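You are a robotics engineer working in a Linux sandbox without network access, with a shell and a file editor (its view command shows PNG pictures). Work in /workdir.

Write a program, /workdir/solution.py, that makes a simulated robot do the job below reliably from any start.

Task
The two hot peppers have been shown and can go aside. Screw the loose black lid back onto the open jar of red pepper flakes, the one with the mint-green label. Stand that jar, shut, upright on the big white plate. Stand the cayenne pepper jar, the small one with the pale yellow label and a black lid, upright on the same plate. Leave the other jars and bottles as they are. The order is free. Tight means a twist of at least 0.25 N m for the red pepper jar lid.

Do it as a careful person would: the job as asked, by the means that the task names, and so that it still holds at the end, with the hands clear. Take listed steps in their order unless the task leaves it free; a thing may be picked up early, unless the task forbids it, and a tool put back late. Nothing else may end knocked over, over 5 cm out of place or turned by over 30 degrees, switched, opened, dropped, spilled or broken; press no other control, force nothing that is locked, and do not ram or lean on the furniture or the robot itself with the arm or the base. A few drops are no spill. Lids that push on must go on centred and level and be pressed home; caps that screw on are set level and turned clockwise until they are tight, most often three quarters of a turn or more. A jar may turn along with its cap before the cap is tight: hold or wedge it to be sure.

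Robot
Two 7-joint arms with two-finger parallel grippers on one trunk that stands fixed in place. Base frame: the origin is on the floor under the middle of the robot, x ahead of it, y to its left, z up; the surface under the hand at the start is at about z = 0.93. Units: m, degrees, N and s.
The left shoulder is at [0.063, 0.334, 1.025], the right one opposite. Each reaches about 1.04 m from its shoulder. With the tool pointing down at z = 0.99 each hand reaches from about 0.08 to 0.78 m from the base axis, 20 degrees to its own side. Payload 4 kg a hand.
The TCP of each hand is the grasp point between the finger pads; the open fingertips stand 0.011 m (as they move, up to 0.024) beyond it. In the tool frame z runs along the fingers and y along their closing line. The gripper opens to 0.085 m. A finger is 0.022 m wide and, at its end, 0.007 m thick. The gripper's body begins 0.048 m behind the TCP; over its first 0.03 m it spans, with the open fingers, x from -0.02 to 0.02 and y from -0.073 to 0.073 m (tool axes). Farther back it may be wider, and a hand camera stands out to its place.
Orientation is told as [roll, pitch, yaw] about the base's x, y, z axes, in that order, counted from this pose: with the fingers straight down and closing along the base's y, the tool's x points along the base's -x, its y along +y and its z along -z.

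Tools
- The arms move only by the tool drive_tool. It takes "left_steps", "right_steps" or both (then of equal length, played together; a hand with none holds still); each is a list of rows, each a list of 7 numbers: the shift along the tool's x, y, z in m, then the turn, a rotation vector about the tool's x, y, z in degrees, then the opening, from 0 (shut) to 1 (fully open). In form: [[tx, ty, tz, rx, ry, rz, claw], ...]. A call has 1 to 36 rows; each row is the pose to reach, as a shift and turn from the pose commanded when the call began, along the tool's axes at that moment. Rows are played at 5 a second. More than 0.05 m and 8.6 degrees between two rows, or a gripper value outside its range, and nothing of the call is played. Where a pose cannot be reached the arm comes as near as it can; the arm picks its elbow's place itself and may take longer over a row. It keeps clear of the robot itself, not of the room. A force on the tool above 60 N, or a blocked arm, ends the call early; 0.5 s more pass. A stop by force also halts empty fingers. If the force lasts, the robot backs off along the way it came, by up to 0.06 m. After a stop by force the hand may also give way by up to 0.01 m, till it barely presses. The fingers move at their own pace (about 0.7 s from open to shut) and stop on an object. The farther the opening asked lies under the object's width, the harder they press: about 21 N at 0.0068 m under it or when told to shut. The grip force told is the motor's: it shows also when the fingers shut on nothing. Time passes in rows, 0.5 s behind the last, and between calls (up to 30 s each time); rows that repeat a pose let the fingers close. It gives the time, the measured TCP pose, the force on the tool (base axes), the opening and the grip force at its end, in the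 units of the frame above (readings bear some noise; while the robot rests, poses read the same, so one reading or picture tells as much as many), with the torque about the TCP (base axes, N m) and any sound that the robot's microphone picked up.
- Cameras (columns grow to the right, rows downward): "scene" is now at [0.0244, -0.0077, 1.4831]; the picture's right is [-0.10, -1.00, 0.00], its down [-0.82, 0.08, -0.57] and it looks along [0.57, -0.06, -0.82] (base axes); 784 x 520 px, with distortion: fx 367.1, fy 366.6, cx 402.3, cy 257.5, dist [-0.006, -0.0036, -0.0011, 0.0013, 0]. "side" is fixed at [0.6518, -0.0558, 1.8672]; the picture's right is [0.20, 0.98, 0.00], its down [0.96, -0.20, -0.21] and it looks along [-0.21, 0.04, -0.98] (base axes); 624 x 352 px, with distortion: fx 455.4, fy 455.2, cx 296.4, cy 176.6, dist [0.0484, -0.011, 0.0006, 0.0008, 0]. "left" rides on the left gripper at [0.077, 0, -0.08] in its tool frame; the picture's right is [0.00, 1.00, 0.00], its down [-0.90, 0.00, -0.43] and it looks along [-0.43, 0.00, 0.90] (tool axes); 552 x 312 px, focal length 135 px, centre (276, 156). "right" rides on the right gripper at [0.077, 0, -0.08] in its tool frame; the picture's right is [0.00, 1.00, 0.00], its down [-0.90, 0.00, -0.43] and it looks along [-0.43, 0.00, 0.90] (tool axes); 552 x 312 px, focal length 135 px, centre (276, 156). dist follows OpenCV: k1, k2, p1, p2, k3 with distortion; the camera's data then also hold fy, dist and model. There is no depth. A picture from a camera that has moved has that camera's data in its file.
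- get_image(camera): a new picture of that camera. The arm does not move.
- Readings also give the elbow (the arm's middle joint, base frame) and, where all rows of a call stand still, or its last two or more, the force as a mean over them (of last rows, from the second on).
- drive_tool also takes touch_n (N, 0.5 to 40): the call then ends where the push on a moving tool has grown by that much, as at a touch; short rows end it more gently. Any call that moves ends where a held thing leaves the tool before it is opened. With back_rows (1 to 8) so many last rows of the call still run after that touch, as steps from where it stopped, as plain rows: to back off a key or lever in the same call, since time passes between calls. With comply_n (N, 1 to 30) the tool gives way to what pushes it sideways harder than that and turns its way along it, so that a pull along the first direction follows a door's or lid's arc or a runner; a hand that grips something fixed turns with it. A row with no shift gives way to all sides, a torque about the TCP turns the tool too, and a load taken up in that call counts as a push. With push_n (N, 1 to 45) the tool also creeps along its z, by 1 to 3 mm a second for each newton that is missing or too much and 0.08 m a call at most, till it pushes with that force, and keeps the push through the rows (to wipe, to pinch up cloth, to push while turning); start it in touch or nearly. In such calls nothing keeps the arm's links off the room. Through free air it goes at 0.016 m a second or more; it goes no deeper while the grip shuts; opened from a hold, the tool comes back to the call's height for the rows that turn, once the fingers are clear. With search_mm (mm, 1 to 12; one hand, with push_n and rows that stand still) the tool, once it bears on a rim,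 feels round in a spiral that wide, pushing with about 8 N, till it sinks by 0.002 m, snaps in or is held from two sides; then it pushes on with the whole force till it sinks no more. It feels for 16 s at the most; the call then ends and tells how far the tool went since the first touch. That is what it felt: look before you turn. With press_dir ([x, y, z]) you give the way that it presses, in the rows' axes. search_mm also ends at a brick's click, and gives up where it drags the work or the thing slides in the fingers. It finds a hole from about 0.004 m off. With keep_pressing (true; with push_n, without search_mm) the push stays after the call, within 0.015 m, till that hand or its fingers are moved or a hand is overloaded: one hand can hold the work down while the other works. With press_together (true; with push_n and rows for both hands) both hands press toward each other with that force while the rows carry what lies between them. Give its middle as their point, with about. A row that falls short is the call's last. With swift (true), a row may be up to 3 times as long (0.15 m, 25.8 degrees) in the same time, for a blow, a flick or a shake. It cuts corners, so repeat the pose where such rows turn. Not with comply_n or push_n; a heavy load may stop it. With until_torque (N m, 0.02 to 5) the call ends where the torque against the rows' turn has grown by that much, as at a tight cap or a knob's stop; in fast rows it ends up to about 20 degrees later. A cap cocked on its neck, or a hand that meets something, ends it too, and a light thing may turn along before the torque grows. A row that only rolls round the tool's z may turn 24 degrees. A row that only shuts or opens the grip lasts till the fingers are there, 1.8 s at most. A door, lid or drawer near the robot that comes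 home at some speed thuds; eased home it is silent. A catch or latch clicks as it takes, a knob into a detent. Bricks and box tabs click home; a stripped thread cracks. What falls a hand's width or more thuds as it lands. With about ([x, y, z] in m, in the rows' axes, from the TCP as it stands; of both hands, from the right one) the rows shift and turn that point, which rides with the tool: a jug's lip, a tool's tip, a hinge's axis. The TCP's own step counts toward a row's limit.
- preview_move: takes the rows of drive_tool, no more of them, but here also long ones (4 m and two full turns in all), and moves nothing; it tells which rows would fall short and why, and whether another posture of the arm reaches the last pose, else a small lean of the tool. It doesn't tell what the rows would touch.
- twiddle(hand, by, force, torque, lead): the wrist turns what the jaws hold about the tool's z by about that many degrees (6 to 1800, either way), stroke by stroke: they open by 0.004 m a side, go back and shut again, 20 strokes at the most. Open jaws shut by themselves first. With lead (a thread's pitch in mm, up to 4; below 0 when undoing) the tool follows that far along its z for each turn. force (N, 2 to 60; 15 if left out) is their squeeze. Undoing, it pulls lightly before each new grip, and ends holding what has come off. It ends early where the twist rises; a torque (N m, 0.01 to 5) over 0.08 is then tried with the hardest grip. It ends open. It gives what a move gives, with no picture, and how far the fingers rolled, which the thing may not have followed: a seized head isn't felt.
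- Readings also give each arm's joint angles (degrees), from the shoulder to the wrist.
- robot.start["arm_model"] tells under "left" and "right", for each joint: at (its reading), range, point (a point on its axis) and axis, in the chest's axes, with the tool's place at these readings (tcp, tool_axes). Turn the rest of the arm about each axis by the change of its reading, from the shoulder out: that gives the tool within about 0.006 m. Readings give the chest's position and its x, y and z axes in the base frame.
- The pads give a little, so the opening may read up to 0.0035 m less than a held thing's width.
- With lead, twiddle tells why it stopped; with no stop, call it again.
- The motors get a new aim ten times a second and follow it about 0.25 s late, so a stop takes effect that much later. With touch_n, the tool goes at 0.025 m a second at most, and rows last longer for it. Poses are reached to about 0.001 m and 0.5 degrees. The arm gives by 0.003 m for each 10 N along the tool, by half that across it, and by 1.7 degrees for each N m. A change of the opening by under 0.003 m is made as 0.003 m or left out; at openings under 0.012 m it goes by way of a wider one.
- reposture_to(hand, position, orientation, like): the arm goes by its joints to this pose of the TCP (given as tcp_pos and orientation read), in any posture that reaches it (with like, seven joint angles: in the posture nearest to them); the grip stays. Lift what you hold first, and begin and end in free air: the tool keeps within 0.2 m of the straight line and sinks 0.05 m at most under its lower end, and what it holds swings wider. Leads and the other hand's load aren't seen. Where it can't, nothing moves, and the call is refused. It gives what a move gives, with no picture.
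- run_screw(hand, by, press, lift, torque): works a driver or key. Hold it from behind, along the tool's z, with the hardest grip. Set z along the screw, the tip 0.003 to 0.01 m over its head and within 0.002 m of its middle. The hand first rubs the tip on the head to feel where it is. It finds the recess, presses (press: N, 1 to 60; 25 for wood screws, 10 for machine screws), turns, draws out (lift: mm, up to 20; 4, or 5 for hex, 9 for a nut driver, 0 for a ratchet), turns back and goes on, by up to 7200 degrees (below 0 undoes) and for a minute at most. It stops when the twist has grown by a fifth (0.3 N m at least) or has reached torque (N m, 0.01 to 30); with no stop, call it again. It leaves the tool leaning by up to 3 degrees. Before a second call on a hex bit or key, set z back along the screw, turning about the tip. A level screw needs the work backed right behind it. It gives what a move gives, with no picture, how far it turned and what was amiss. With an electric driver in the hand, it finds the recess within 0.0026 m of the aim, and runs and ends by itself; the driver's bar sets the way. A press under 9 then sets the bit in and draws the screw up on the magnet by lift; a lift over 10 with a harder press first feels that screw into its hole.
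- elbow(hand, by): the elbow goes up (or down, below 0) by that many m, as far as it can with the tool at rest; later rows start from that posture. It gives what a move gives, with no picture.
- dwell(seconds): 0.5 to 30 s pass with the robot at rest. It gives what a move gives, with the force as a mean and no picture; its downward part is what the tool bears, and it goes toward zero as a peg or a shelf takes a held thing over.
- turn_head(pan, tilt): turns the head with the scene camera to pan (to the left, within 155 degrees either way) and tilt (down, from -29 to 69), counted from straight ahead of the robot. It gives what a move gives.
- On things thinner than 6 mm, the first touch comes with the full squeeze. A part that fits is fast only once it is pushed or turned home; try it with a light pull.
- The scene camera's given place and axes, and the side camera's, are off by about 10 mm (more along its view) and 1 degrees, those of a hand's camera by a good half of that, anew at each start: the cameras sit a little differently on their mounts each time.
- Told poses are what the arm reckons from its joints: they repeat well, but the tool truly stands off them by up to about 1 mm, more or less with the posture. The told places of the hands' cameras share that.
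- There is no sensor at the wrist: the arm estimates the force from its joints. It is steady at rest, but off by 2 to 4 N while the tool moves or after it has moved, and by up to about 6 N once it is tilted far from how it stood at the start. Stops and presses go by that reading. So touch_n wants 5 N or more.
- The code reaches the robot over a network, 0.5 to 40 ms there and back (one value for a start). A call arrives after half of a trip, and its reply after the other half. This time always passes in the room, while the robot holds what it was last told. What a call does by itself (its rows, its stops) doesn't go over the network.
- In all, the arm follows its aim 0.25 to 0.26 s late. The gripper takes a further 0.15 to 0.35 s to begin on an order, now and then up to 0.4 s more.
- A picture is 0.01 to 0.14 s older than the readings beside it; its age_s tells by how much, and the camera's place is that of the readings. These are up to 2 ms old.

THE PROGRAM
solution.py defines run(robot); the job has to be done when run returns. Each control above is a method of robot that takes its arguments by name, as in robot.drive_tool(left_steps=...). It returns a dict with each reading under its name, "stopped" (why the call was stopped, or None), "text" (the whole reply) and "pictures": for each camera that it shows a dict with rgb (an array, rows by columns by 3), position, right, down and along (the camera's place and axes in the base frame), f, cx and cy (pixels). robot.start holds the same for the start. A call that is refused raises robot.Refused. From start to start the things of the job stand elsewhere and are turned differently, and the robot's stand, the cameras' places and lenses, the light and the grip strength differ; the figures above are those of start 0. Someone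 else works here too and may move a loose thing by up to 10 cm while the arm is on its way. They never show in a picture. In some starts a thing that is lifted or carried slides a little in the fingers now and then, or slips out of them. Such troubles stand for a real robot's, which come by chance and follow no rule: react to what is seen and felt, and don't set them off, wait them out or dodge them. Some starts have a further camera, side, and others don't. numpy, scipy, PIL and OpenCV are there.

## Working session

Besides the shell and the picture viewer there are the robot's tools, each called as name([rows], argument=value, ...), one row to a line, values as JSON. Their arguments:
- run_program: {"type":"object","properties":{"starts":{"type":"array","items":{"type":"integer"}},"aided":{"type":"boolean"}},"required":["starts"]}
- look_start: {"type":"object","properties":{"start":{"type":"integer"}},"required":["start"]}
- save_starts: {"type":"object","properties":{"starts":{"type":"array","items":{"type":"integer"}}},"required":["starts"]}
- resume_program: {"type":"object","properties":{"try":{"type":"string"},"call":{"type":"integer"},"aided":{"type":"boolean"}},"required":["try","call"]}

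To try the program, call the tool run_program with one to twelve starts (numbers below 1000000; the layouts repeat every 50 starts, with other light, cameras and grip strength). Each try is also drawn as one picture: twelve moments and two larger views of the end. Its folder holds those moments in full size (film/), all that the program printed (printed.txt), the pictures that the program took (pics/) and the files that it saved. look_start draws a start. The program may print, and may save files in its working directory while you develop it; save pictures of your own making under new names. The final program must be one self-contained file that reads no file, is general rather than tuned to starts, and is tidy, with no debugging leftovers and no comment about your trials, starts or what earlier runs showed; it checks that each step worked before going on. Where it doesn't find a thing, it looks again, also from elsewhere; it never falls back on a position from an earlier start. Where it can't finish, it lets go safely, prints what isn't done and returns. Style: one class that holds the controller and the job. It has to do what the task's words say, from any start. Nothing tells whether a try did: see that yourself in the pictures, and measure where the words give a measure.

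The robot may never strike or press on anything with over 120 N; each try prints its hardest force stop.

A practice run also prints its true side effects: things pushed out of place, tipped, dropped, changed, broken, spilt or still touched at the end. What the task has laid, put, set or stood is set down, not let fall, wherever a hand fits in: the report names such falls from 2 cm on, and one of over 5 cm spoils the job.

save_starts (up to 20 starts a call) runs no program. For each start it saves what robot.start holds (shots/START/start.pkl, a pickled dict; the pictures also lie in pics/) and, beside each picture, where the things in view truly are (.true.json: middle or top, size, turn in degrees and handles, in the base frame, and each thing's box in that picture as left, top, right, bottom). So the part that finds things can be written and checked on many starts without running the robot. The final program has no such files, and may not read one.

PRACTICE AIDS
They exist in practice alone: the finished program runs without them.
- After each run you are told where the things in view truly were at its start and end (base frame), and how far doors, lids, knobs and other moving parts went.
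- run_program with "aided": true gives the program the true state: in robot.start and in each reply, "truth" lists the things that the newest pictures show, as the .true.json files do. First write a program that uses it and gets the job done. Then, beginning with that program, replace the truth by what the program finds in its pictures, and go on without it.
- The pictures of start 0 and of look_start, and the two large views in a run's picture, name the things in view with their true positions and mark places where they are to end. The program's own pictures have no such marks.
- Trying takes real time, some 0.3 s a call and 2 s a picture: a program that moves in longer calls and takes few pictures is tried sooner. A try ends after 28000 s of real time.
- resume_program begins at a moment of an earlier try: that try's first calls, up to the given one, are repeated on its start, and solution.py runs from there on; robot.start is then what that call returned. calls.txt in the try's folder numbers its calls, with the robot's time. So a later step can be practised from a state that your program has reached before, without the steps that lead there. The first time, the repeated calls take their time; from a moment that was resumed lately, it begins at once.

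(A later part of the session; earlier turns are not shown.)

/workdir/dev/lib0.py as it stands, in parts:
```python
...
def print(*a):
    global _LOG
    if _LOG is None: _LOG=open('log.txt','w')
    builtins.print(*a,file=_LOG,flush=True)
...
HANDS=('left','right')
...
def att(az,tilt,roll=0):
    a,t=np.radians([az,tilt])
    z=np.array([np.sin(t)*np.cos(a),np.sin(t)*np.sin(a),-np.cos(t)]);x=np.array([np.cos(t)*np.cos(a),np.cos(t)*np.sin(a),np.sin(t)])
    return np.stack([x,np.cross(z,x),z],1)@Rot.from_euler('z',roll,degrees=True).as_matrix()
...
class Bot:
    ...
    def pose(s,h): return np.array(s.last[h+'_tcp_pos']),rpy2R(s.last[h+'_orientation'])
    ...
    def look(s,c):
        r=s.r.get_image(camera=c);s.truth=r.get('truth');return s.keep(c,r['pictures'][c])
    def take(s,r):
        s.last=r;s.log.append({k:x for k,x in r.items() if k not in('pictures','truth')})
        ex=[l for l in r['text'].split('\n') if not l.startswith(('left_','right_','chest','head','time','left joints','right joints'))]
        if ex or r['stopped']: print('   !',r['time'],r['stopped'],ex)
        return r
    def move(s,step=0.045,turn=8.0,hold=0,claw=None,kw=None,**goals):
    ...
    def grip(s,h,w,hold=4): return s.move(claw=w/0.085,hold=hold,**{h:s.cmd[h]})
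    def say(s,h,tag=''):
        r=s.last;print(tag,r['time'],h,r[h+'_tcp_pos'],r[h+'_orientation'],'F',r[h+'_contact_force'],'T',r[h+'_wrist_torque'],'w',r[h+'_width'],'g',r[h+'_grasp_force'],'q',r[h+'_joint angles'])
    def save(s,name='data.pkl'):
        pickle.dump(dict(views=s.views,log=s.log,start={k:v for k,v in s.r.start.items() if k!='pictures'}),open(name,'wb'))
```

View /workdir/pics/v.png

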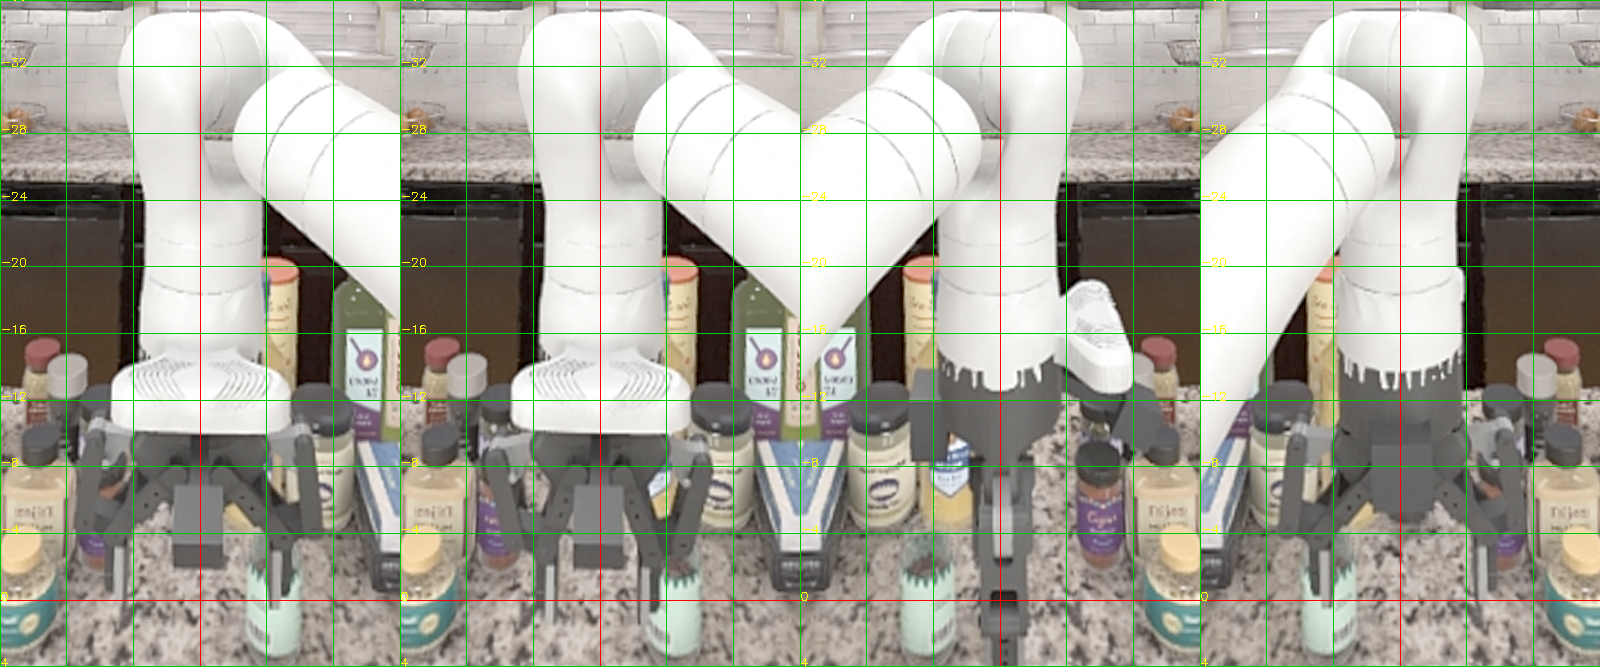

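```bash
cd /workdir
cat > dev/e3.py <<'E'
def tr(b,cam='scene'):
    b.look(cam);T={t['name']:t for t in b.truth}
    for n in ('red pepper jar','red pepper jar lid'):
        if n in T: print('      truth',n,{k:v for k,v in T[n].items() if k not in('name','box','size')})
    return T
def run(robot):
    b=Bot(robot);T={t['name']:t for t in robot.start['truth']}
    jar=np.array(T['red pepper jar']['centre']);lid=np.array(T['red pepper jar lid']['centre'])
    S={'left':1,'right':-1};g={}
    for h in HANDS:
        p=b.cmd[h][0];e=np.array([0.42,S[h]*0.35,1.2])
        g[h]=[(p*0.4+e*0.6,att(0,15,80*S[h])),(e,att(0,30,0))]
    b.move(**g)
    R=att(35,78);p=np.r_[jar[:2],0.985]-0.006*R[:,2]
    b.move(right=[(p-0.1*R[:,2]+[0,0,0.1],R),(p-0.08*R[:,2],R)]);b.say('right');b.look('right')
    b.move(step=0.02,right=(p,R));b.look('right');b.grip('right',0.0);b.say('right','grip');tr(b,'right')
    W=np.array([0.5,-0.01,0.985]);p2=W-0.006*R[:,2]
    b.move(step=0.02,right=[(p+[0,0,0.01],R),(p2+[0,0,0.01],R)]);b.say('right');tr(b,'right')
    b.move(step=0.002,kw=dict(touch_n=5),right=(p2-[0,0,0.004],R));b.say('right','down');T=tr(b,'right')
    J=np.array(T['red pepper jar']['centre'])
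    L=att(35,0);q=np.r_[lid[:2],0.954]
    b.move(left=(q+[0,0,0.1],L));b.look('left');b.move(step=0.02,claw=0.8,left=(q,L));b.look('left');b.grip('left',0);b.say('left','lid');tr(b,'left')
    L=att(80,0)
    b.move(step=0.03,left=[(np.r_[q[:2],1.08],b.cmd['left'][1]),(np.r_[J[:2],1.08],L)]);b.say('left');tr(b,'left');b.look('right');b.look('scene')
    b.move(step=0.003,kw=dict(touch_n=5),left=(np.r_[J[:2],1.04],L));b.say('left','touch');tr(b,'left');b.look('right')
    for k in range(7):
        p,R=b.pose('left')
        for az in (50,20,-10):
            r=b.move(turn=6,kw=dict(push_n=6,until_torque=0.4),left=(b.cmd['left'][0],att(az,0)));b.say('left','turn');b.say('right','       ')
            if r['stopped']:break
        tr(b,'left')
        if r['stopped']:break
        b.grip('left',0.062);b.move(left=(b.cmd['left'][0],att(80,0)));b.grip('left',0);b.say('left','regrip')
    b.look('scene');b.look('right')
    b.take(robot.dwell(seconds=1));b.say('left');b.say('right')
    b.grip('left',0.07);b.move(left=(b.cmd['left'][0]+[0,0,0.08],b.cmd['left'][1]));tr(b,'left');b.look('right')
    b.save()
E
cat dev/lib0.py dev/e3.py > solution.py
```

```text
(no output)
```

run_program(starts=[8], aided=true)

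```text
start 8: the program ran to its end; ended at 68 s after 49 calls; force stops 0; side effects: red pepper is still touched; dinner plate is still touched; picture: runs/008_start8/film.png
truly, at the start (base frame, m): red pepper jar middle [0.642, 0.069, 0.982], turned -164.0 degrees; dinner plate middle [0.416, -0.203, 0.942], turned 20.0 degrees; cayenne pepper jar middle [0.773, 0.336, 0.982], turned 175.0 degrees; seasoned salt jar cap middle [0.657, -0.165, 0.998], turned -88.0 degrees; seasoned salt jar middle [0.657, -0.165, 0.965], turned -88.0 degrees; dijon mustard bottle cap middle [0.728, -0.166, 1.045], turned -89.0 degrees; stone ground mustard bottle cap middle [0.726, -0.24, 1.086], turned -92.0 degrees; cajun seasoning jar lid middle [0.728, -0.101, 1.027], turned -90.0 degrees; dijon mustard bottle middle [0.728, -0.166, 0.991], turned -89.0 degrees; stone ground mustard bottle middle [0.726, -0.24, 1.011], turned -92.0 degrees; cajun seasoning jar middle [0.728, -0.101, 0.98], turned -90.0 degrees; red pepper jar lid middle [0.55, 0.13, 0.938], turned -90.0 degrees; curry powder jar lid middle [0.735, -0.305, 1.036], turned -92.0 degrees; curry powder jar middle [0.735, -0.305, 0.985], turned -92.0 degrees; balsamic vinegar bottle cap middle [0.786, -0.005, 1.187], turned -93.0 degrees; balsamic vinegar bottle middle [0.786, -0.005, 1.062], turned -93.0 degrees
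truly, at the end (base frame, m): red pepper jar middle [0.5, -0.012, 0.982], turned -159.0 degrees; dinner plate middle [0.416, -0.203, 0.942], turned 20.0 degrees; cayenne pepper jar middle [0.773, 0.336, 0.982], turned 175.0 degrees; red pepper jar lid middle [0.5, -0.012, 1.029], turned 55.0 degrees; seasoned salt jar cap middle [0.657, -0.165, 0.998], turned -88.0 degrees; seasoned salt jar middle [0.657, -0.165, 0.965], turned -88.0 degrees; cajun seasoning jar middle [0.728, -0.101, 0.98], turned -90.0 degrees; cajun seasoning jar lid middle [0.728, -0.101, 1.027], turned -90.0 degrees; dijon mustard bottle middle [0.728, -0.166, 0.991], turned -89.0 degrees; dijon mustard bottle cap middle [0.728, -0.166, 1.045], turned -89.0 degrees; balsamic vinegar bottle middle [0.786, -0.005, 1.062], turned -93.0 degrees; balsamic vinegar bottle cap middle [0.786, -0.005, 1.187], turned -93.0 degrees; white wine vinegar bottle middle [0.791, 0.059, 1.062], turned -85.0 degrees; white wine vinegar bottle cap middle [0.791, 0.059, 1.188], turned -85.0 degrees; stone ground mustard bottle cap middle [0.726, -0.24, 1.086], turned -92.0 degrees; stone ground mustard bottle middle [0.726, -0.24, 1.011], turned -92.0 degrees
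```

```bash
cd /workdir; cat runs/008*/log.txt | sed 's/ q \[.*//' | cut -c1-260
```

```text
 11.0 right [0.573, 0.0208, 1.0037] [0.3, 77.9, -144.9] F [0.6, -0.5, -0.6] T [0.13, -0.1, 0.02] w 0.0852 g 0.0
grip 15.4 right [0.6373, 0.0656, 0.9873] [0.4, 77.9, -144.8] F [0.6, -2.6, -0.2] T [0.23, -0.17, 0.27] w 0.0476 g 32.1
      truth red pepper jar {'centre': [0.642, 0.068, 0.982], 'yaw': -164.0, 'tilt': 0, 'foot_top_z': [0.93, 1.033]}
      truth red pepper jar lid {'centre': [0.55, 0.13, 0.938], 'yaw': -90.0, 'tilt': 0, 'foot_top_z': [0.93, 0.946]}
 19.7 right [0.4948, -0.0135, 0.9971] [0.4, 78.0, -144.8] F [0.0, -1.0, -2.3] T [0.25, -0.23, 0.15] w 0.0476 g 31.2
      truth red pepper jar {'centre': [0.5, -0.011, 0.991], 'yaw': -164.0, 'tilt': 0, 'foot_top_z': [0.939, 1.042]}
      truth red pepper jar lid {'centre': [0.55, 0.13, 0.938], 'yaw': -90.0, 'tilt': 0, 'foot_top_z': [0.93, 0.946]}
   ! 21.6 stopped in row 7 (right hand): the force on the tool changed by as much as was asked; the commanded pose now lies on the row's line, as far along as the tool got ["stopped in row 7 (right hand): the force on the tool changed by as much as was asked; 
down 21.6 right [0.4958, -0.0134, 0.9887] [0.1, 77.7, -145.1] F [1.9, -0.3, -1.5] T [0.13, 0.06, 0.22] w 0.0476 g 32.1
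      truth red pepper jar {'centre': [0.501, -0.011, 0.983], 'yaw': -164.0, 'tilt': 0, 'foot_top_z': [0.931, 1.034]}
      truth red pepper jar lid {'centre': [0.55, 0.13, 0.938], 'yaw': -90.0, 'tilt': 0, 'foot_top_z': [0.93, 0.946]}
lid 28.9 left [0.5492, 0.1296, 0.9537] [-0.1, -0.1, -145.2] F [-0.6, 2.9, -1.4] T [-0.33, -0.09, -0.13] w 0.0484 g 32.3
      truth red pepper jar {'centre': [0.5, -0.01, 0.982], 'yaw': -164.0, 'tilt': 0, 'foot_top_z': [0.931, 1.034]}
      truth red pepper jar lid {'centre': [0.55, 0.13, 0.938], 'yaw': -90.0, 'tilt': 0, 'foot_top_z': [0.93, 0.946]}
 31.8 left [0.4996, -0.0117, 1.0799] [0.0, 0.2, -100.5] F [-0.5, 0.1, -0.6] T [-0.08, 0.03, -0.18] w 0.0484 g 32.9
      truth red pepper jar {'centre': [0.5, -0.011, 0.983], 'yaw': -164.0, 'tilt': 0, 'foot_top_z': [0.931, 1.034]}
      truth red pepper jar lid {'centre': [0.5, -0.011, 1.064], 'yaw': -45.0, 'tilt': 0, 'foot_top_z': [1.056, 1.073]}
   ! 35.2 stopped in row 14 (left hand): the force on the tool changed by as much as was asked; the commanded pose now lies on the row's line, as far along as the tool got ["stopped in row 14 (left hand): the force on the tool changed by as much as was asked; 
touch 35.2 left [0.4998, -0.0115, 1.0476] [0.0, 0.2, -100.1] F [-0.6, 3.2, 2.2] T [-0.58, 0.33, -0.04] w 0.0484 g 32.2
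      truth red pepper jar {'centre': [0.5, -0.011, 0.982], 'yaw': -164.0, 'tilt': 0, 'foot_top_z': [0.93, 1.034]}
      truth red pepper jar lid {'centre': [0.5, -0.01, 1.032], 'yaw': -45.0, 'tilt': 0, 'foot_top_z': [1.024, 1.04]}
turn 36.7 left [0.4994, -0.0114, 1.0468] [0.3, 0.1, -129.9] F [0.4, -1.7, 4.5] T [0.14, 0.31, -0.05] w 0.0484 g 32.9
        36.7 right [0.4954, -0.0135, 0.988] [1.4, 77.3, -143.7] F [0.6, -0.3, 0.4] T [-0.14, 0.3, -0.01] w 0.0476 g 32.2
turn 38.4 left [0.4997, -0.0115, 1.0465] [-0.1, -0.1, -160.2] F [-2.0, 3.4, 8.0] T [-0.46, -0.24, 0.18] w 0.0484 g 32.7
        38.4 right [0.4956, -0.0136, 0.988] [-0.2, 77.3, -145.4] F [1.3, -1.3, 0.1] T [0.1, 0.31, -0.21] w 0.0476 g 31.7
turn 39.9 left [0.4995, -0.0112, 1.0462] [0.0, 0.0, 170.1] F [0.2, 3.7, 5.3] T [-0.42, 0.32, -0.11] w 0.0484 g 32.4
        39.9 right [0.4956, -0.0135, 0.988] [0.1, 77.3, -145.1] F [1.1, -0.5, -1.5] T [0.1, 0.23, -0.37] w 0.0476 g 31.3
      truth red pepper jar {'centre': [0.5, -0.011, 0.982], 'yaw': -164.0, 'tilt': 0, 'foot_top_z': [0.93, 1.033]}
      truth red pepper jar lid {'centre': [0.5, -0.011, 1.031], 'yaw': -135.0, 'tilt': 0, 'foot_top_z': [1.023, 1.039]}
regrip 47.2 left [0.4998, -0.0106, 1.0433] [-0.2, -0.2, -100.0] F [2.2, -0.1, 1.2] T [-0.12, 0.45, -0.16] w 0.0488 g 32.7
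turn 48.7 left [0.5002, -0.011, 1.0431] [-0.1, -0.2, -129.9] F [0.1, 1.8, 4.6] T [-0.01, 0.15, -0.13] w 0.0488 g 33.1
        48.7 right [0.4955, -0.0135, 0.988] [0.6, 77.4, -144.6] F [1.0, -1.2, 0.4] T [-0.04, 0.06, 0.05] w 0.0476 g 32.1
turn 50.5 left [0.5001, -0.011, 1.0427] [-0.1, -0.1, -160.4] F [1.5, 1.1, 7.6] T [-0.08, 0.4, -0.19] w 0.0488 g 31.9
        50.5 right [0.4954, -0.0135, 0.988] [0.8, 77.4, -144.5] F [0.8, -1.8, 0.5] T [-0.09, 0.13, 0.06] w 0.0476 g 31.5
turn 52.0 left [0.5, -0.0109, 1.042] [-0.1, -0.1, 170.1] F [1.7, 0.8, 5.1] T [0.05, 0.32, -0.09] w 0.0488 g 32.8
        52.0 right [0.4954, -0.0134, 0.988] [0.8, 77.3, -144.4] F [1.0, -0.9, -0.7] T [-0.06, 0.04, 0.28] w 0.0476 g 31.7
      truth red pepper jar {'centre': [0.5, -0.011, 0.982], 'yaw': -164.0, 'tilt': 0, 'foot_top_z': [0.93, 1.033]}
      truth red pepper jar lid {'centre': [0.5, -0.011, 1.03], 'yaw': 135.0, 'tilt': 0, 'foot_top_z': [1.022, 1.038]}
regrip 58.9 left [0.4992, -0.0108, 1.0398] [0.1, -0.1, -99.8] F [-0.5, 1.8, 1.0] T [-0.26, 0.12, -0.02] w 0.0484 g 32.1
turn 60.4 left [0.4996, -0.0109, 1.0394] [0.1, -0.2, -129.8] F [-0.4, 3.3, 4.4] T [-0.33, 0.12, -0.09] w 0.0484 g 32.2
        60.4 right [0.4956, -0.0135, 0.9883] [0.8, 77.4, -144.4] F [1.5, -1.9, 3.0] T [-0.07, 0.49, 0.32] w 0.0468 g 30.3
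turn 62.1 left [0.4999, -0.0113, 1.0389] [0.0, 0.0, -160.1] F [-2.8, 1.4, 5.6] T [0.03, -0.01, -0.15] w 0.0484 g 32.6
        62.1 right [0.4957, -0.0135, 0.9883] [0.8, 77.4, -144.4] F [1.0, -2.6, 3.1] T [-0.18, 0.47, 0.28] w 0.0468 g 30.7
   ! 63.7 stopped in row 5 (left hand): the torque grew by the amount asked; the commanded pose is now the measured one ['stopped in row 5 (left hand): the torque grew by the amount asked; the commanded pose is now the measured one']
turn 63.7 left [0.4999, -0.0116, 1.0387] [0.0, -0.1, 175.0] F [-1.3, 1.2, 1.5] T [-0.13, 0.0, -0.39] w 0.0484 g 32.5
        63.7 right [0.4956, -0.0136, 0.9883] [1.3, 77.3, -143.9] F [1.1, -1.8, 0.8] T [0.17, -0.04, 0.3] w 0.0468 g 30.9
      truth red pepper jar {'centre': [0.499, -0.012, 0.982], 'yaw': -159.0, 'tilt': 0, 'foot_top_z': [0.93, 1.033]}
      truth red pepper jar lid {'centre': [0.499, -0.011, 1.029], 'yaw': 55.0, 'tilt': 0, 'foot_top_z': [1.021, 1.037]}
 65.2 left [0.5, -0.0117, 1.0387] [0.0, -0.1, 175.0] F [-0.8, 1.3, 0.9] T [-0.13, 0.11, -0.42] w 0.0484 g 32.2
 65.2 right [0.4958, -0.0137, 0.9884] [1.3, 77.3, -143.8] F [0.9, -1.3, -1.8] T [0.35, -0.28, 0.33] w 0.0468 g 30.6
      truth red pepper jar {'centre': [0.5, -0.012, 0.982], 'yaw': -159.0, 'tilt': 0, 'foot_top_z': [0.93, 1.033]}
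      truth red pepper jar lid {'centre': [0.5, -0.012, 1.029], 'yaw': 55.0, 'tilt': 0, 'foot_top_z': [1.021, 1.037]}
```

```bash
cd /workdir && cat > dev/e4.py <<'E'
def tr(b,cam='scene'):
    b.look(cam);T={t['name']:t for t in b.truth}
    print('      truth',[(T[n]['centre'],T[n]['yaw'],T[n]['tilt']) for n in ('red pepper jar','red pepper jar lid') if n in T])
    return T
def run(robot):
    b=Bot(robot);T={t['name']:t for t in robot.start['truth']}
    jar=np.array(T['red pepper jar']['centre']);lid=np.array(T['red pepper jar lid']['centre'])
    S={'left':1,'right':-1};g={}
    for h in HANDS:
        p=b.cmd[h][0];e=np.array([0.42,S[h]*0.35,1.2])
        g[h]=[(p*0.4+e*0.6,att(0,15,80*S[h])),(e,att(0,30,0))]
    b.move(**g)
    R=att(35,75);p=np.r_[jar[:2],0.985]-0.006*R[:,2]
    b.move(right=[(p-0.1*R[:,2]+[0,0,0.1],R),(p-0.08*R[:,2],R)])
    b.move(step=0.02,right=(p,R));b.grip('right',0.0);b.say('right','grip');T=tr(b,'right')
    J=np.array(T['red pepper jar']['centre'])
    L=att(-30,0);q=np.r_[lid[:2],0.954]
    b.move(left=(q+[0,0,0.1],L));b.move(step=0.02,claw=0.8,left=(q,L));b.grip('left',0);b.say('left','lid')
    W=np.array([0.52,0.07,0.985]);p2=W-0.006*R[:,2]
    b.move(left=(q+[0,0,0.16],L))
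    b.move(step=0.02,right=[(p+[0,0,0.01],R),(p2+[0,0,0.01],R)]);b.say('right')
    b.move(step=0.002,kw=dict(touch_n=5),right=(p2-[0,0,0.004],R));b.say('right','down');T=tr(b,'right')
    J=np.array(T['red pepper jar']['centre'])
    L=att(80,0)
    b.move(step=0.03,left=[(np.r_[J[:2],1.11],L),(np.r_[J[:2],1.07],L)]);b.say('left');tr(b,'left')
    for off in ([0.002,0],[0.003,0],[0.005,0],[0,0.002],[0,0.0035],[0,0]):
        P=np.r_[J[:2]+off,1.065]
        b.move(left=(P,L));b.move(left=(P+(P-b.pose('left')[0]),L));b.cmd['left']=(P,L)
        b.move(step=0.002,kw=dict(touch_n=6),left=(np.r_[P[:2],1.04],L));b.say('left','touch %s'%off);tr(b,'left')
        if off!=[0,0]:b.move(left=(np.r_[P[:2],1.065],L))
    for k in range(7):
        z=b.pose('left')[0][2]
        r=b.move(turn=6,kw=dict(push_n=6,until_torque=0.35),left=(b.cmd['left'][0],att(-10,0)));b.say('left','turn');b.say('right','       ')
        if k==0:print(r['text'])
        tr(b,'left')
        if r['stopped']:break
        P=b.pose('left')[0]
        b.grip('left',0.062);b.say('left','open');b.cmd['left']=b.pose('left');b.move(left=(P,att(80,0)));b.grip('left',0);b.say('left','regrip')
    def meas(tag):
        r=b.take(robot.dwell(seconds=0.6));print(tag,'yaw',r['left_orientation'][2],r['right_orientation'][2],'Tz',r['left_wrist_torque'][2],r['right_wrist_torque'][2],'Fz',r['left_contact_force'][2])
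    meas('loaded');b.grip('left',0.062);meas('open');P=b.pose('left')[0];b.cmd['left']=b.pose('left');b.move(left=(P,att(70,0)));meas('open');b.grip('left',0);meas('shut');tr(b,'left')
    for a in range(2,60,2):
        b.move(left=(P,att(70-a,0)));meas('a%d'%a)
        if a%8==0:tr(b,'left')
    b.grip('left',0.062);meas('open');tr(b,'left');b.grip('left',0);meas('shut')
    for a in range(56,30,-2):
        b.move(left=(P,att(70-a,0)));meas('a%d'%a)
    tr(b,'left')
    b.save()
E
cat dev/lib0.py dev/e4.py > solution.py
```

```text
(no output)
```

run_program(starts=[8], aided=true)

```text
start 8: the program ran to its end; ended at 177 s after 160 calls; force stops 0; side effects: red pepper is still touched; red pepper/cap is still touched; picture: runs/009_start8/film.png
truly, at the start (base frame, m): red pepper jar middle [0.642, 0.069, 0.982], turned -164.0 degrees; dinner plate middle [0.416, -0.203, 0.942], turned 20.0 degrees; cayenne pepper jar middle [0.773, 0.336, 0.982], turned 175.0 degrees; seasoned salt jar cap middle [0.657, -0.165, 0.998], turned -88.0 degrees; seasoned salt jar middle [0.657, -0.165, 0.965], turned -88.0 degrees; dijon mustard bottle cap middle [0.728, -0.166, 1.045], turned -89.0 degrees; stone ground mustard bottle cap middle [0.726, -0.24, 1.086], turned -92.0 degrees; cajun seasoning jar lid middle [0.728, -0.101, 1.027], turned -90.0 degrees; dijon mustard bottle middle [0.728, -0.166, 0.991], turned -89.0 degrees; stone ground mustard bottle middle [0.726, -0.24, 1.011], turned -92.0 degrees; cajun seasoning jar middle [0.728, -0.101, 0.98], turned -90.0 degrees; red pepper jar lid middle [0.55, 0.13, 0.938], turned -90.0 degrees; curry powder jar lid middle [0.735, -0.305, 1.036], turned -92.0 degrees; curry powder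 jar middle [0.735, -0.305, 0.985], turned -92.0 degrees; balsamic vinegar bottle cap middle [0.786, -0.005, 1.187], turned -93.0 degrees; balsamic vinegar bottle middle [0.786, -0.005, 1.062], turned -93.0 degrees
truly, at the end (base frame, m): red pepper jar middle [0.519, 0.069, 0.982], turned 160.0 degrees; dinner plate middle [0.416, -0.203, 0.942], turned 20.0 degrees; cayenne pepper jar middle [0.773, 0.336, 0.982], turned 175.0 degrees; red pepper jar lid middle [0.519, 0.069, 1.029], turned 96.0 degrees; cajun seasoning jar lid middle [0.728, -0.101, 1.027], turned -90.0 degrees; cajun seasoning jar middle [0.728, -0.101, 0.98], turned -90.0 degrees; seasoned salt jar cap middle [0.657, -0.165, 0.998], turned -88.0 degrees; white wine vinegar bottle middle [0.791, 0.059, 1.062], turned -85.0 degrees; seasoned salt jar middle [0.657, -0.165, 0.965], turned -88.0 degrees; butter block middle [0.751, 0.209, 0.986], turned -91.0 degrees; butter block middle [0.749, 0.208, 0.949], turned -89.0 degrees; balsamic vinegar bottle middle [0.786, -0.005, 1.062], turned -93.0 degrees; tallow jar lid middle [0.797, 0.136, 1.045], turned -77.0 degrees; tallow jar middle [0.797, 0.136, 0.989], turned -77.0 degrees; white wine vinegar bottle cap middle [0.791, 0.059, 1.188], turned -85.0 degrees; dijon mustard bottle cap middle [0.728, -0.166, 1.045], turned -89.0 degrees
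```

```bash
cd /workdir; cat runs/009*/log.txt | sed 's/ q \[.*//' | grep -v -E '^(left_|right_|chest|head|time)' | cut -c1-170
```

```text
grip 13.7 right [0.6377, 0.0656, 0.9865] [0.3, 75.0, -144.7] F [0.4, -0.5, -0.2] T [0.0, -0.06, 0.1] w 0.0476 g 31.8
      truth [([0.642, 0.069, 0.982], -165.0, 0), ([0.55, 0.13, 0.938], -90.0, 0)]
lid 20.9 left [0.5497, 0.1296, 0.9535] [0.0, 0.1, 150.0] F [1.1, 0.8, 0.1] T [-0.08, 0.13, -0.08] w 0.0488 g 33.1
 24.4 right [0.5148, 0.0662, 0.9965] [0.3, 75.1, -144.7] F [-0.3, -0.8, -2.0] T [0.28, -0.16, 0.12] w 0.0472 g 30.1
   ! 26.5 stopped in row 8 (right hand): the force on the tool changed by as much as was asked; the commanded pose now lies on the row's line, as far along as the tool go
down 26.5 right [0.5153, 0.0666, 0.9869] [0.3, 75.0, -144.7] F [-0.3, -0.6, 0.1] T [0.03, -0.16, 0.15] w 0.0472 g 30.8
      truth [([0.519, 0.069, 0.982], -161.0, 0), ([0.551, 0.13, 1.098], -90.0, 0)]
 30.2 left [0.5188, 0.0691, 1.0697] [0.0, -0.1, -100.2] F [0.7, 1.7, 0.4] T [-0.25, 0.17, -0.1] w 0.0488 g 33.3
      truth [([0.519, 0.069, 0.982], -161.0, 0), ([0.519, 0.07, 1.054], 20.0, 0)]
   ! 33.8 stopped in row 8 (left hand): the force on the tool changed by as much as was asked; the commanded pose now lies on the row's line, as far along as the tool got
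touch [0.002, 0] 33.8 left [0.5212, 0.0701, 1.0565] [0.0, -0.1, -100.2] F [1.1, 1.0, -0.4] T [-0.11, 0.18, -0.19] w 0.0488 g 32.9
      truth [([0.519, 0.069, 0.982], -161.0, 0), ([0.521, 0.07, 1.041], 20.0, 0)]
   ! 38.1 stopped in row 8 (left hand): the force on the tool changed by as much as was asked; the commanded pose now lies on the row's line, as far along as the tool got
touch [0.003, 0] 38.1 left [0.5218, 0.0691, 1.0565] [0.0, -0.1, -99.7] F [-0.1, 0.7, -0.6] T [-0.08, 0.2, -0.13] w 0.0488 g 32.5
      truth [([0.519, 0.069, 0.982], -161.0, 0), ([0.522, 0.069, 1.041], 20.0, 0)]
   ! 42.4 stopped in row 8 (left hand): the force on the tool changed by as much as was asked; the commanded pose now lies on the row's line, as far along as the tool got
touch [0.005, 0] 42.4 left [0.524, 0.0693, 1.0565] [0.0, 0.2, -100.0] F [0.7, 2.3, 1.2] T [-0.21, 0.08, -0.08] w 0.0488 g 32.7
      truth [([0.519, 0.069, 0.982], -161.0, 0), ([0.524, 0.07, 1.041], 20.0, 0)]
   ! 46.4 stopped in row 7 (left hand): the force on the tool changed by as much as was asked; the commanded pose now lies on the row's line, as far along as the tool got
touch [0, 0.002] 46.4 left [0.5193, 0.0707, 1.0565] [0.1, 0.2, -100.0] F [0.9, 0.9, 3.1] T [-0.15, 0.38, -0.16] w 0.0488 g 32.9
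      truth [([0.519, 0.069, 0.982], -161.0, 0), ([0.52, 0.071, 1.041], 20.0, 0)]
   ! 50.7 stopped in row 8 (left hand): the force on the tool changed by as much as was asked; the commanded pose now lies on the row's line, as far along as the tool got
touch [0, 0.0035] 50.7 left [0.5182, 0.0727, 1.0565] [0.2, -0.3, -100.0] F [-0.3, 2.0, 1.3] T [-0.41, 0.09, -0.01] w 0.0488 g 32.5
      truth [([0.519, 0.069, 0.982], -161.0, 0), ([0.519, 0.073, 1.041], 20.0, 0)]
   ! 55.9 stopped in row 12 (left hand): the force on the tool changed by as much as was asked; the commanded pose now lies on the row's line, as far along as the tool go
touch [0, 0] 55.9 left [0.5192, 0.0686, 1.047] [-0.2, 0.2, -100.0] F [0.6, 0.1, 2.3] T [-0.16, 0.08, -0.12] w 0.0488 g 32.9
      truth [([0.519, 0.069, 0.982], -160.0, 0), ([0.519, 0.069, 1.032], 20.0, 0)]
turn 60.0 left [0.5188, 0.0693, 1.0457] [0.1, 0.1, 169.9] F [-0.4, 3.1, 6.4] T [-0.39, 0.23, -0.15] w 0.0488 g 32.8
        60.0 right [0.515, 0.0666, 0.9868] [0.5, 75.1, -144.6] F [0.0, -0.7, -0.1] T [0.14, -0.24, -0.12] w 0.0472 g 31.0
left joints allow a turn about the tool's z of: [230.0, -170.0]
      truth [([0.519, 0.069, 0.982], -161.0, 0), ([0.519, 0.069, 1.031], -70.0, 0)]
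open 62.3 left [0.5188, 0.0694, 1.0458] [0.0, 0.1, 170.0] F [1.0, 2.5, 0.2] T [-0.39, 0.18, -0.2] w 0.0624 g 0.1
regrip 67.3 left [0.5191, 0.0686, 1.0423] [0.0, 0.1, -99.9] F [-0.8, 1.8, 0.7] T [-0.25, -0.05, -0.18] w 0.048 g 33.1
turn 72.0 left [0.5187, 0.0692, 1.0413] [0.1, 0.0, 170.0] F [-0.5, 0.0, 6.0] T [0.13, 0.63, 0.01] w 0.048 g 32.3
        72.0 right [0.5152, 0.0667, 0.9868] [0.2, 75.0, -144.9] F [0.7, -0.3, -1.2] T [0.15, -0.1, -0.27] w 0.0472 g 30.5
      truth [([0.519, 0.069, 0.982], -161.0, 0), ([0.519, 0.069, 1.03], -160.0, 0)]
open 74.4 left [0.5184, 0.0693, 1.0413] [0.0, 0.0, 170.1] F [2.2, -1.0, -0.3] T [0.1, 0.54, -0.06] w 0.0624 g 0.0
regrip 79.2 left [0.5191, 0.0688, 1.0378] [-0.1, -0.3, -100.2] F [1.2, 0.2, 3.1] T [-0.08, 0.12, -0.24] w 0.0484 g 32.5
   ! 83.9 stopped in row 13 (left hand): the torque grew by the amount asked; the commanded pose is now the measured one ['stopped in row 13 (left hand): the torque grew 
turn 83.9 left [0.519, 0.0692, 1.0369] [-0.1, -0.3, -175.3] F [0.6, 2.7, 0.8] T [-0.23, 0.25, -0.44] w 0.0484 g 32.4
        83.9 right [0.5152, 0.0669, 0.9868] [0.4, 75.1, -144.7] F [0.5, 0.1, -0.3] T [0.13, -0.05, 0.03] w 0.0472 g 30.7
      truth [([0.519, 0.07, 0.982], -161.0, 0), ([0.519, 0.069, 1.029], 125.0, 0)]
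loaded yaw -175.3 -144.7 Tz -0.47 0.07 Fz 0.6
open yaw -174.8 -145.0 Tz -0.23 -0.19 Fz 0.7
open yaw -110.1 -144.9 Tz -0.08 -0.19 Fz -2.2
shut yaw -110.1 -144.9 Tz -0.08 -0.21 Fz -2.1
      truth [([0.519, 0.069, 0.982], -161.0, 0), ([0.519, 0.069, 1.029], 125.0, 0)]
a2 yaw -111.5 -145.5 Tz 0.16 -0.49 Fz -1.2
a4 yaw -113.5 -145.5 Tz 0.11 -0.51 Fz -0.4
a6 yaw -115.4 -145.5 Tz 0.24 -0.55 Fz -0.5
a8 yaw -117.2 -145.6 Tz 0.33 -0.56 Fz -0.6
      truth [([0.52, 0.069, 0.982], -161.0, 0), ([0.52, 0.069, 1.029], 118.0, 0)]
a10 yaw -119.3 -145.7 Tz 0.46 -0.62 Fz -0.7
a12 yaw -121.2 -145.7 Tz 0.4 -0.62 Fz 0.8
a14 yaw -123.1 -145.7 Tz 0.35 -0.62 Fz 0.6
a16 yaw -125.3 -145.7 Tz 0.33 -0.63 Fz 1.4
      truth [([0.52, 0.069, 0.982], -162.0, 0), ([0.52, 0.069, 1.029], 110.0, 0)]
a18 yaw -126.7 -146.0 Tz 0.56 -0.86 Fz 0.9
a20 yaw -127.8 -146.9 Tz 1.02 -1.31 Fz -0.4
a22 yaw -130.2 -146.6 Tz 0.71 -1.05 Fz -0.6
a24 yaw -132.0 -146.7 Tz 0.84 -1.03 Fz -0.3
      truth [([0.519, 0.069, 0.982], -167.0, 0), ([0.519, 0.069, 1.029], 103.0, 0)]
a26 yaw -134.6 -146.6 Tz 0.8 -0.94 Fz -1.2
a28 yaw -136.7 -146.2 Tz 0.75 -0.81 Fz 0.1
a30 yaw -138.3 -146.5 Tz 0.62 -0.76 Fz -0.2
a32 yaw -140.9 -146.3 Tz 0.27 -0.58 Fz -0.2
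      truth [([0.519, 0.069, 0.982], -176.0, 0), ([0.519, 0.069, 1.029], 94.0, 0)]
a34 yaw -142.7 -145.9 Tz 0.34 -0.63 Fz -1.4
a36 yaw -144.6 -146.3 Tz 0.54 -0.69 Fz 0.2
a38 yaw -146.3 -146.4 Tz 0.76 -0.82 Fz -1.3
a40 yaw -147.9 -146.7 Tz 0.91 -0.97 Fz -1.3
      truth [([0.519, 0.069, 0.982], 177.0, 0), ([0.519, 0.069, 1.029], 87.0, 0)]
a42 yaw -149.8 -146.9 Tz 1.06 -1.08 Fz 0.2
a44 yaw -152.5 -146.2 Tz 0.74 -0.77 Fz -0.3
a46 yaw -154.8 -146.5 Tz 0.6 -0.81 Fz -0.2
a48 yaw -156.3 -147.0 Tz 0.74 -0.94 Fz 0.4
      truth [([0.519, 0.069, 0.982], 169.0, 0), ([0.519, 0.069, 1.029], 79.0, 0)]
a50 yaw -158.4 -146.6 Tz 0.77 -0.87 Fz 0.4
a52 yaw -161.0 -146.6 Tz 0.43 -0.47 Fz 1.8
a54 yaw -162.8 -146.6 Tz 0.55 -0.55 Fz 0.7
a56 yaw -164.7 -146.4 Tz 0.59 -0.5 Fz -0.2
      truth [([0.519, 0.069, 0.982], 160.0, 0), ([0.52, 0.069, 1.029], 71.0, 0)]
a58 yaw -166.6 -146.4 Tz 0.56 -0.53 Fz 0.1
open yaw -168.1 -145.2 Tz -0.1 0.1 Fz 1.4
      truth [([0.519, 0.069, 0.982], 159.0, 0), ([0.519, 0.069, 1.029], 70.0, 0)]
shut yaw -168.1 -145.2 Tz -0.12 0.09 Fz 1.2
a56 yaw -166.7 -144.4 Tz -0.49 0.46 Fz -0.2
a54 yaw -164.8 -144.5 Tz -0.51 0.46 Fz -0.3
a52 yaw -162.9 -144.4 Tz -0.51 0.45 Fz -1.0
a50 yaw -160.8 -144.4 Tz -0.54 0.45 Fz -0.3
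a48 yaw -158.8 -144.4 Tz -0.51 0.43 Fz -0.1
a46 yaw -156.9 -144.5 Tz -0.48 0.39 Fz 0.8
a44 yaw -154.7 -144.6 Tz -0.48 0.34 Fz -0.1
a42 yaw -152.7 -144.7 Tz -0.41 0.32 Fz -1.0
a40 yaw -150.6 -144.7 Tz -0.35 0.28 Fz -0.7
a38 yaw -148.6 -144.7 Tz -0.34 0.23 Fz 0.9
a36 yaw -146.5 -144.8 Tz -0.43 0.2 Fz 3.3
a34 yaw -144.2 -144.9 Tz -0.33 0.17 Fz 3.6
a32 yaw -142.1 -144.9 Tz -0.32 0.13 Fz 2.7
      truth [([0.519, 0.069, 0.982], 160.0, 0), ([0.519, 0.069, 1.029], 96.0, 0)]
```

```bash
cd /workdir
cat > dev/e5.py <<'E'
def tr(b,n,cam,tag=''):
    b.look(cam);T={t['name']:t for t in b.truth}
    print('      truth',tag,n,(T[n]['centre'],T[n]['yaw'],T[n]['tilt']) if n in T else None, b.last[cam+'_tcp_pos'],b.last[cam+'_width'],b.last[cam+'_grasp_force'],b.last['time'])
    return np.array(T[n]['centre']) if n in T else None
def run(robot):
    b=Bot(robot);T={t['name']:t for t in robot.start['truth']}
    S={'left':1,'right':-1};g={}
    for h in HANDS:
        p=b.cmd[h][0];e=np.array([0.42,S[h]*0.35,1.2])
        g[h]=[(p*0.4+e*0.6,att(0,15,80*S[h])),(e,att(0,30,0))]
    b.move(**g);h='left'
    for n,to in (('red pepper jar lid',[0.36,0.42]),('cayenne pepper jar',[0.38,0.3]),('red pepper jar',[0.45,0.2])):
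        if n not in T: continue
        c=np.array(T[n]['centre']);lid=n.endswith('lid')
        R=att(-15,0 if lid else 40);off=np.array([0,0,0.016 if lid else 0.022])
        if lid:R=att(-90,0) 
        b.move(claw=0.85,left=(c+off-0.06*R[:,2]+[0,0,0.08],R));c2=tr(b,n,h,'pre');c=c if c2 is None else c2
        b.move(left=(c+off-0.05*R[:,2],R));c2=tr(b,n,h,'near');c=c if c2 is None else c2
        b.move(step=0.02,left=(c+off,R));b.grip(h,0);tr(b,n,h,'grip')
        H=0.14 if lid else 0.05
        for P in (c+off+[0,0,0.012],c+off+[0,0,H],np.r_[to,c[2]+H]+off,np.r_[to,c[2]]+off):
            r=b.move(step=0.025,left=(P,R));tr(b,n,h,'carry')
            if r['stopped']:b.take(robot.dwell(seconds=1));tr(b,n,h,'after');b.look('scene');break
        b.grip(h,0.08);b.move(left=(b.cmd[h][0]+[0,0,0.16 if lid else 0.12],R));tr(b,n,h,'end')
E
cat dev/lib0.py dev/e5.py > solution.py
```

```text
(no output)
```

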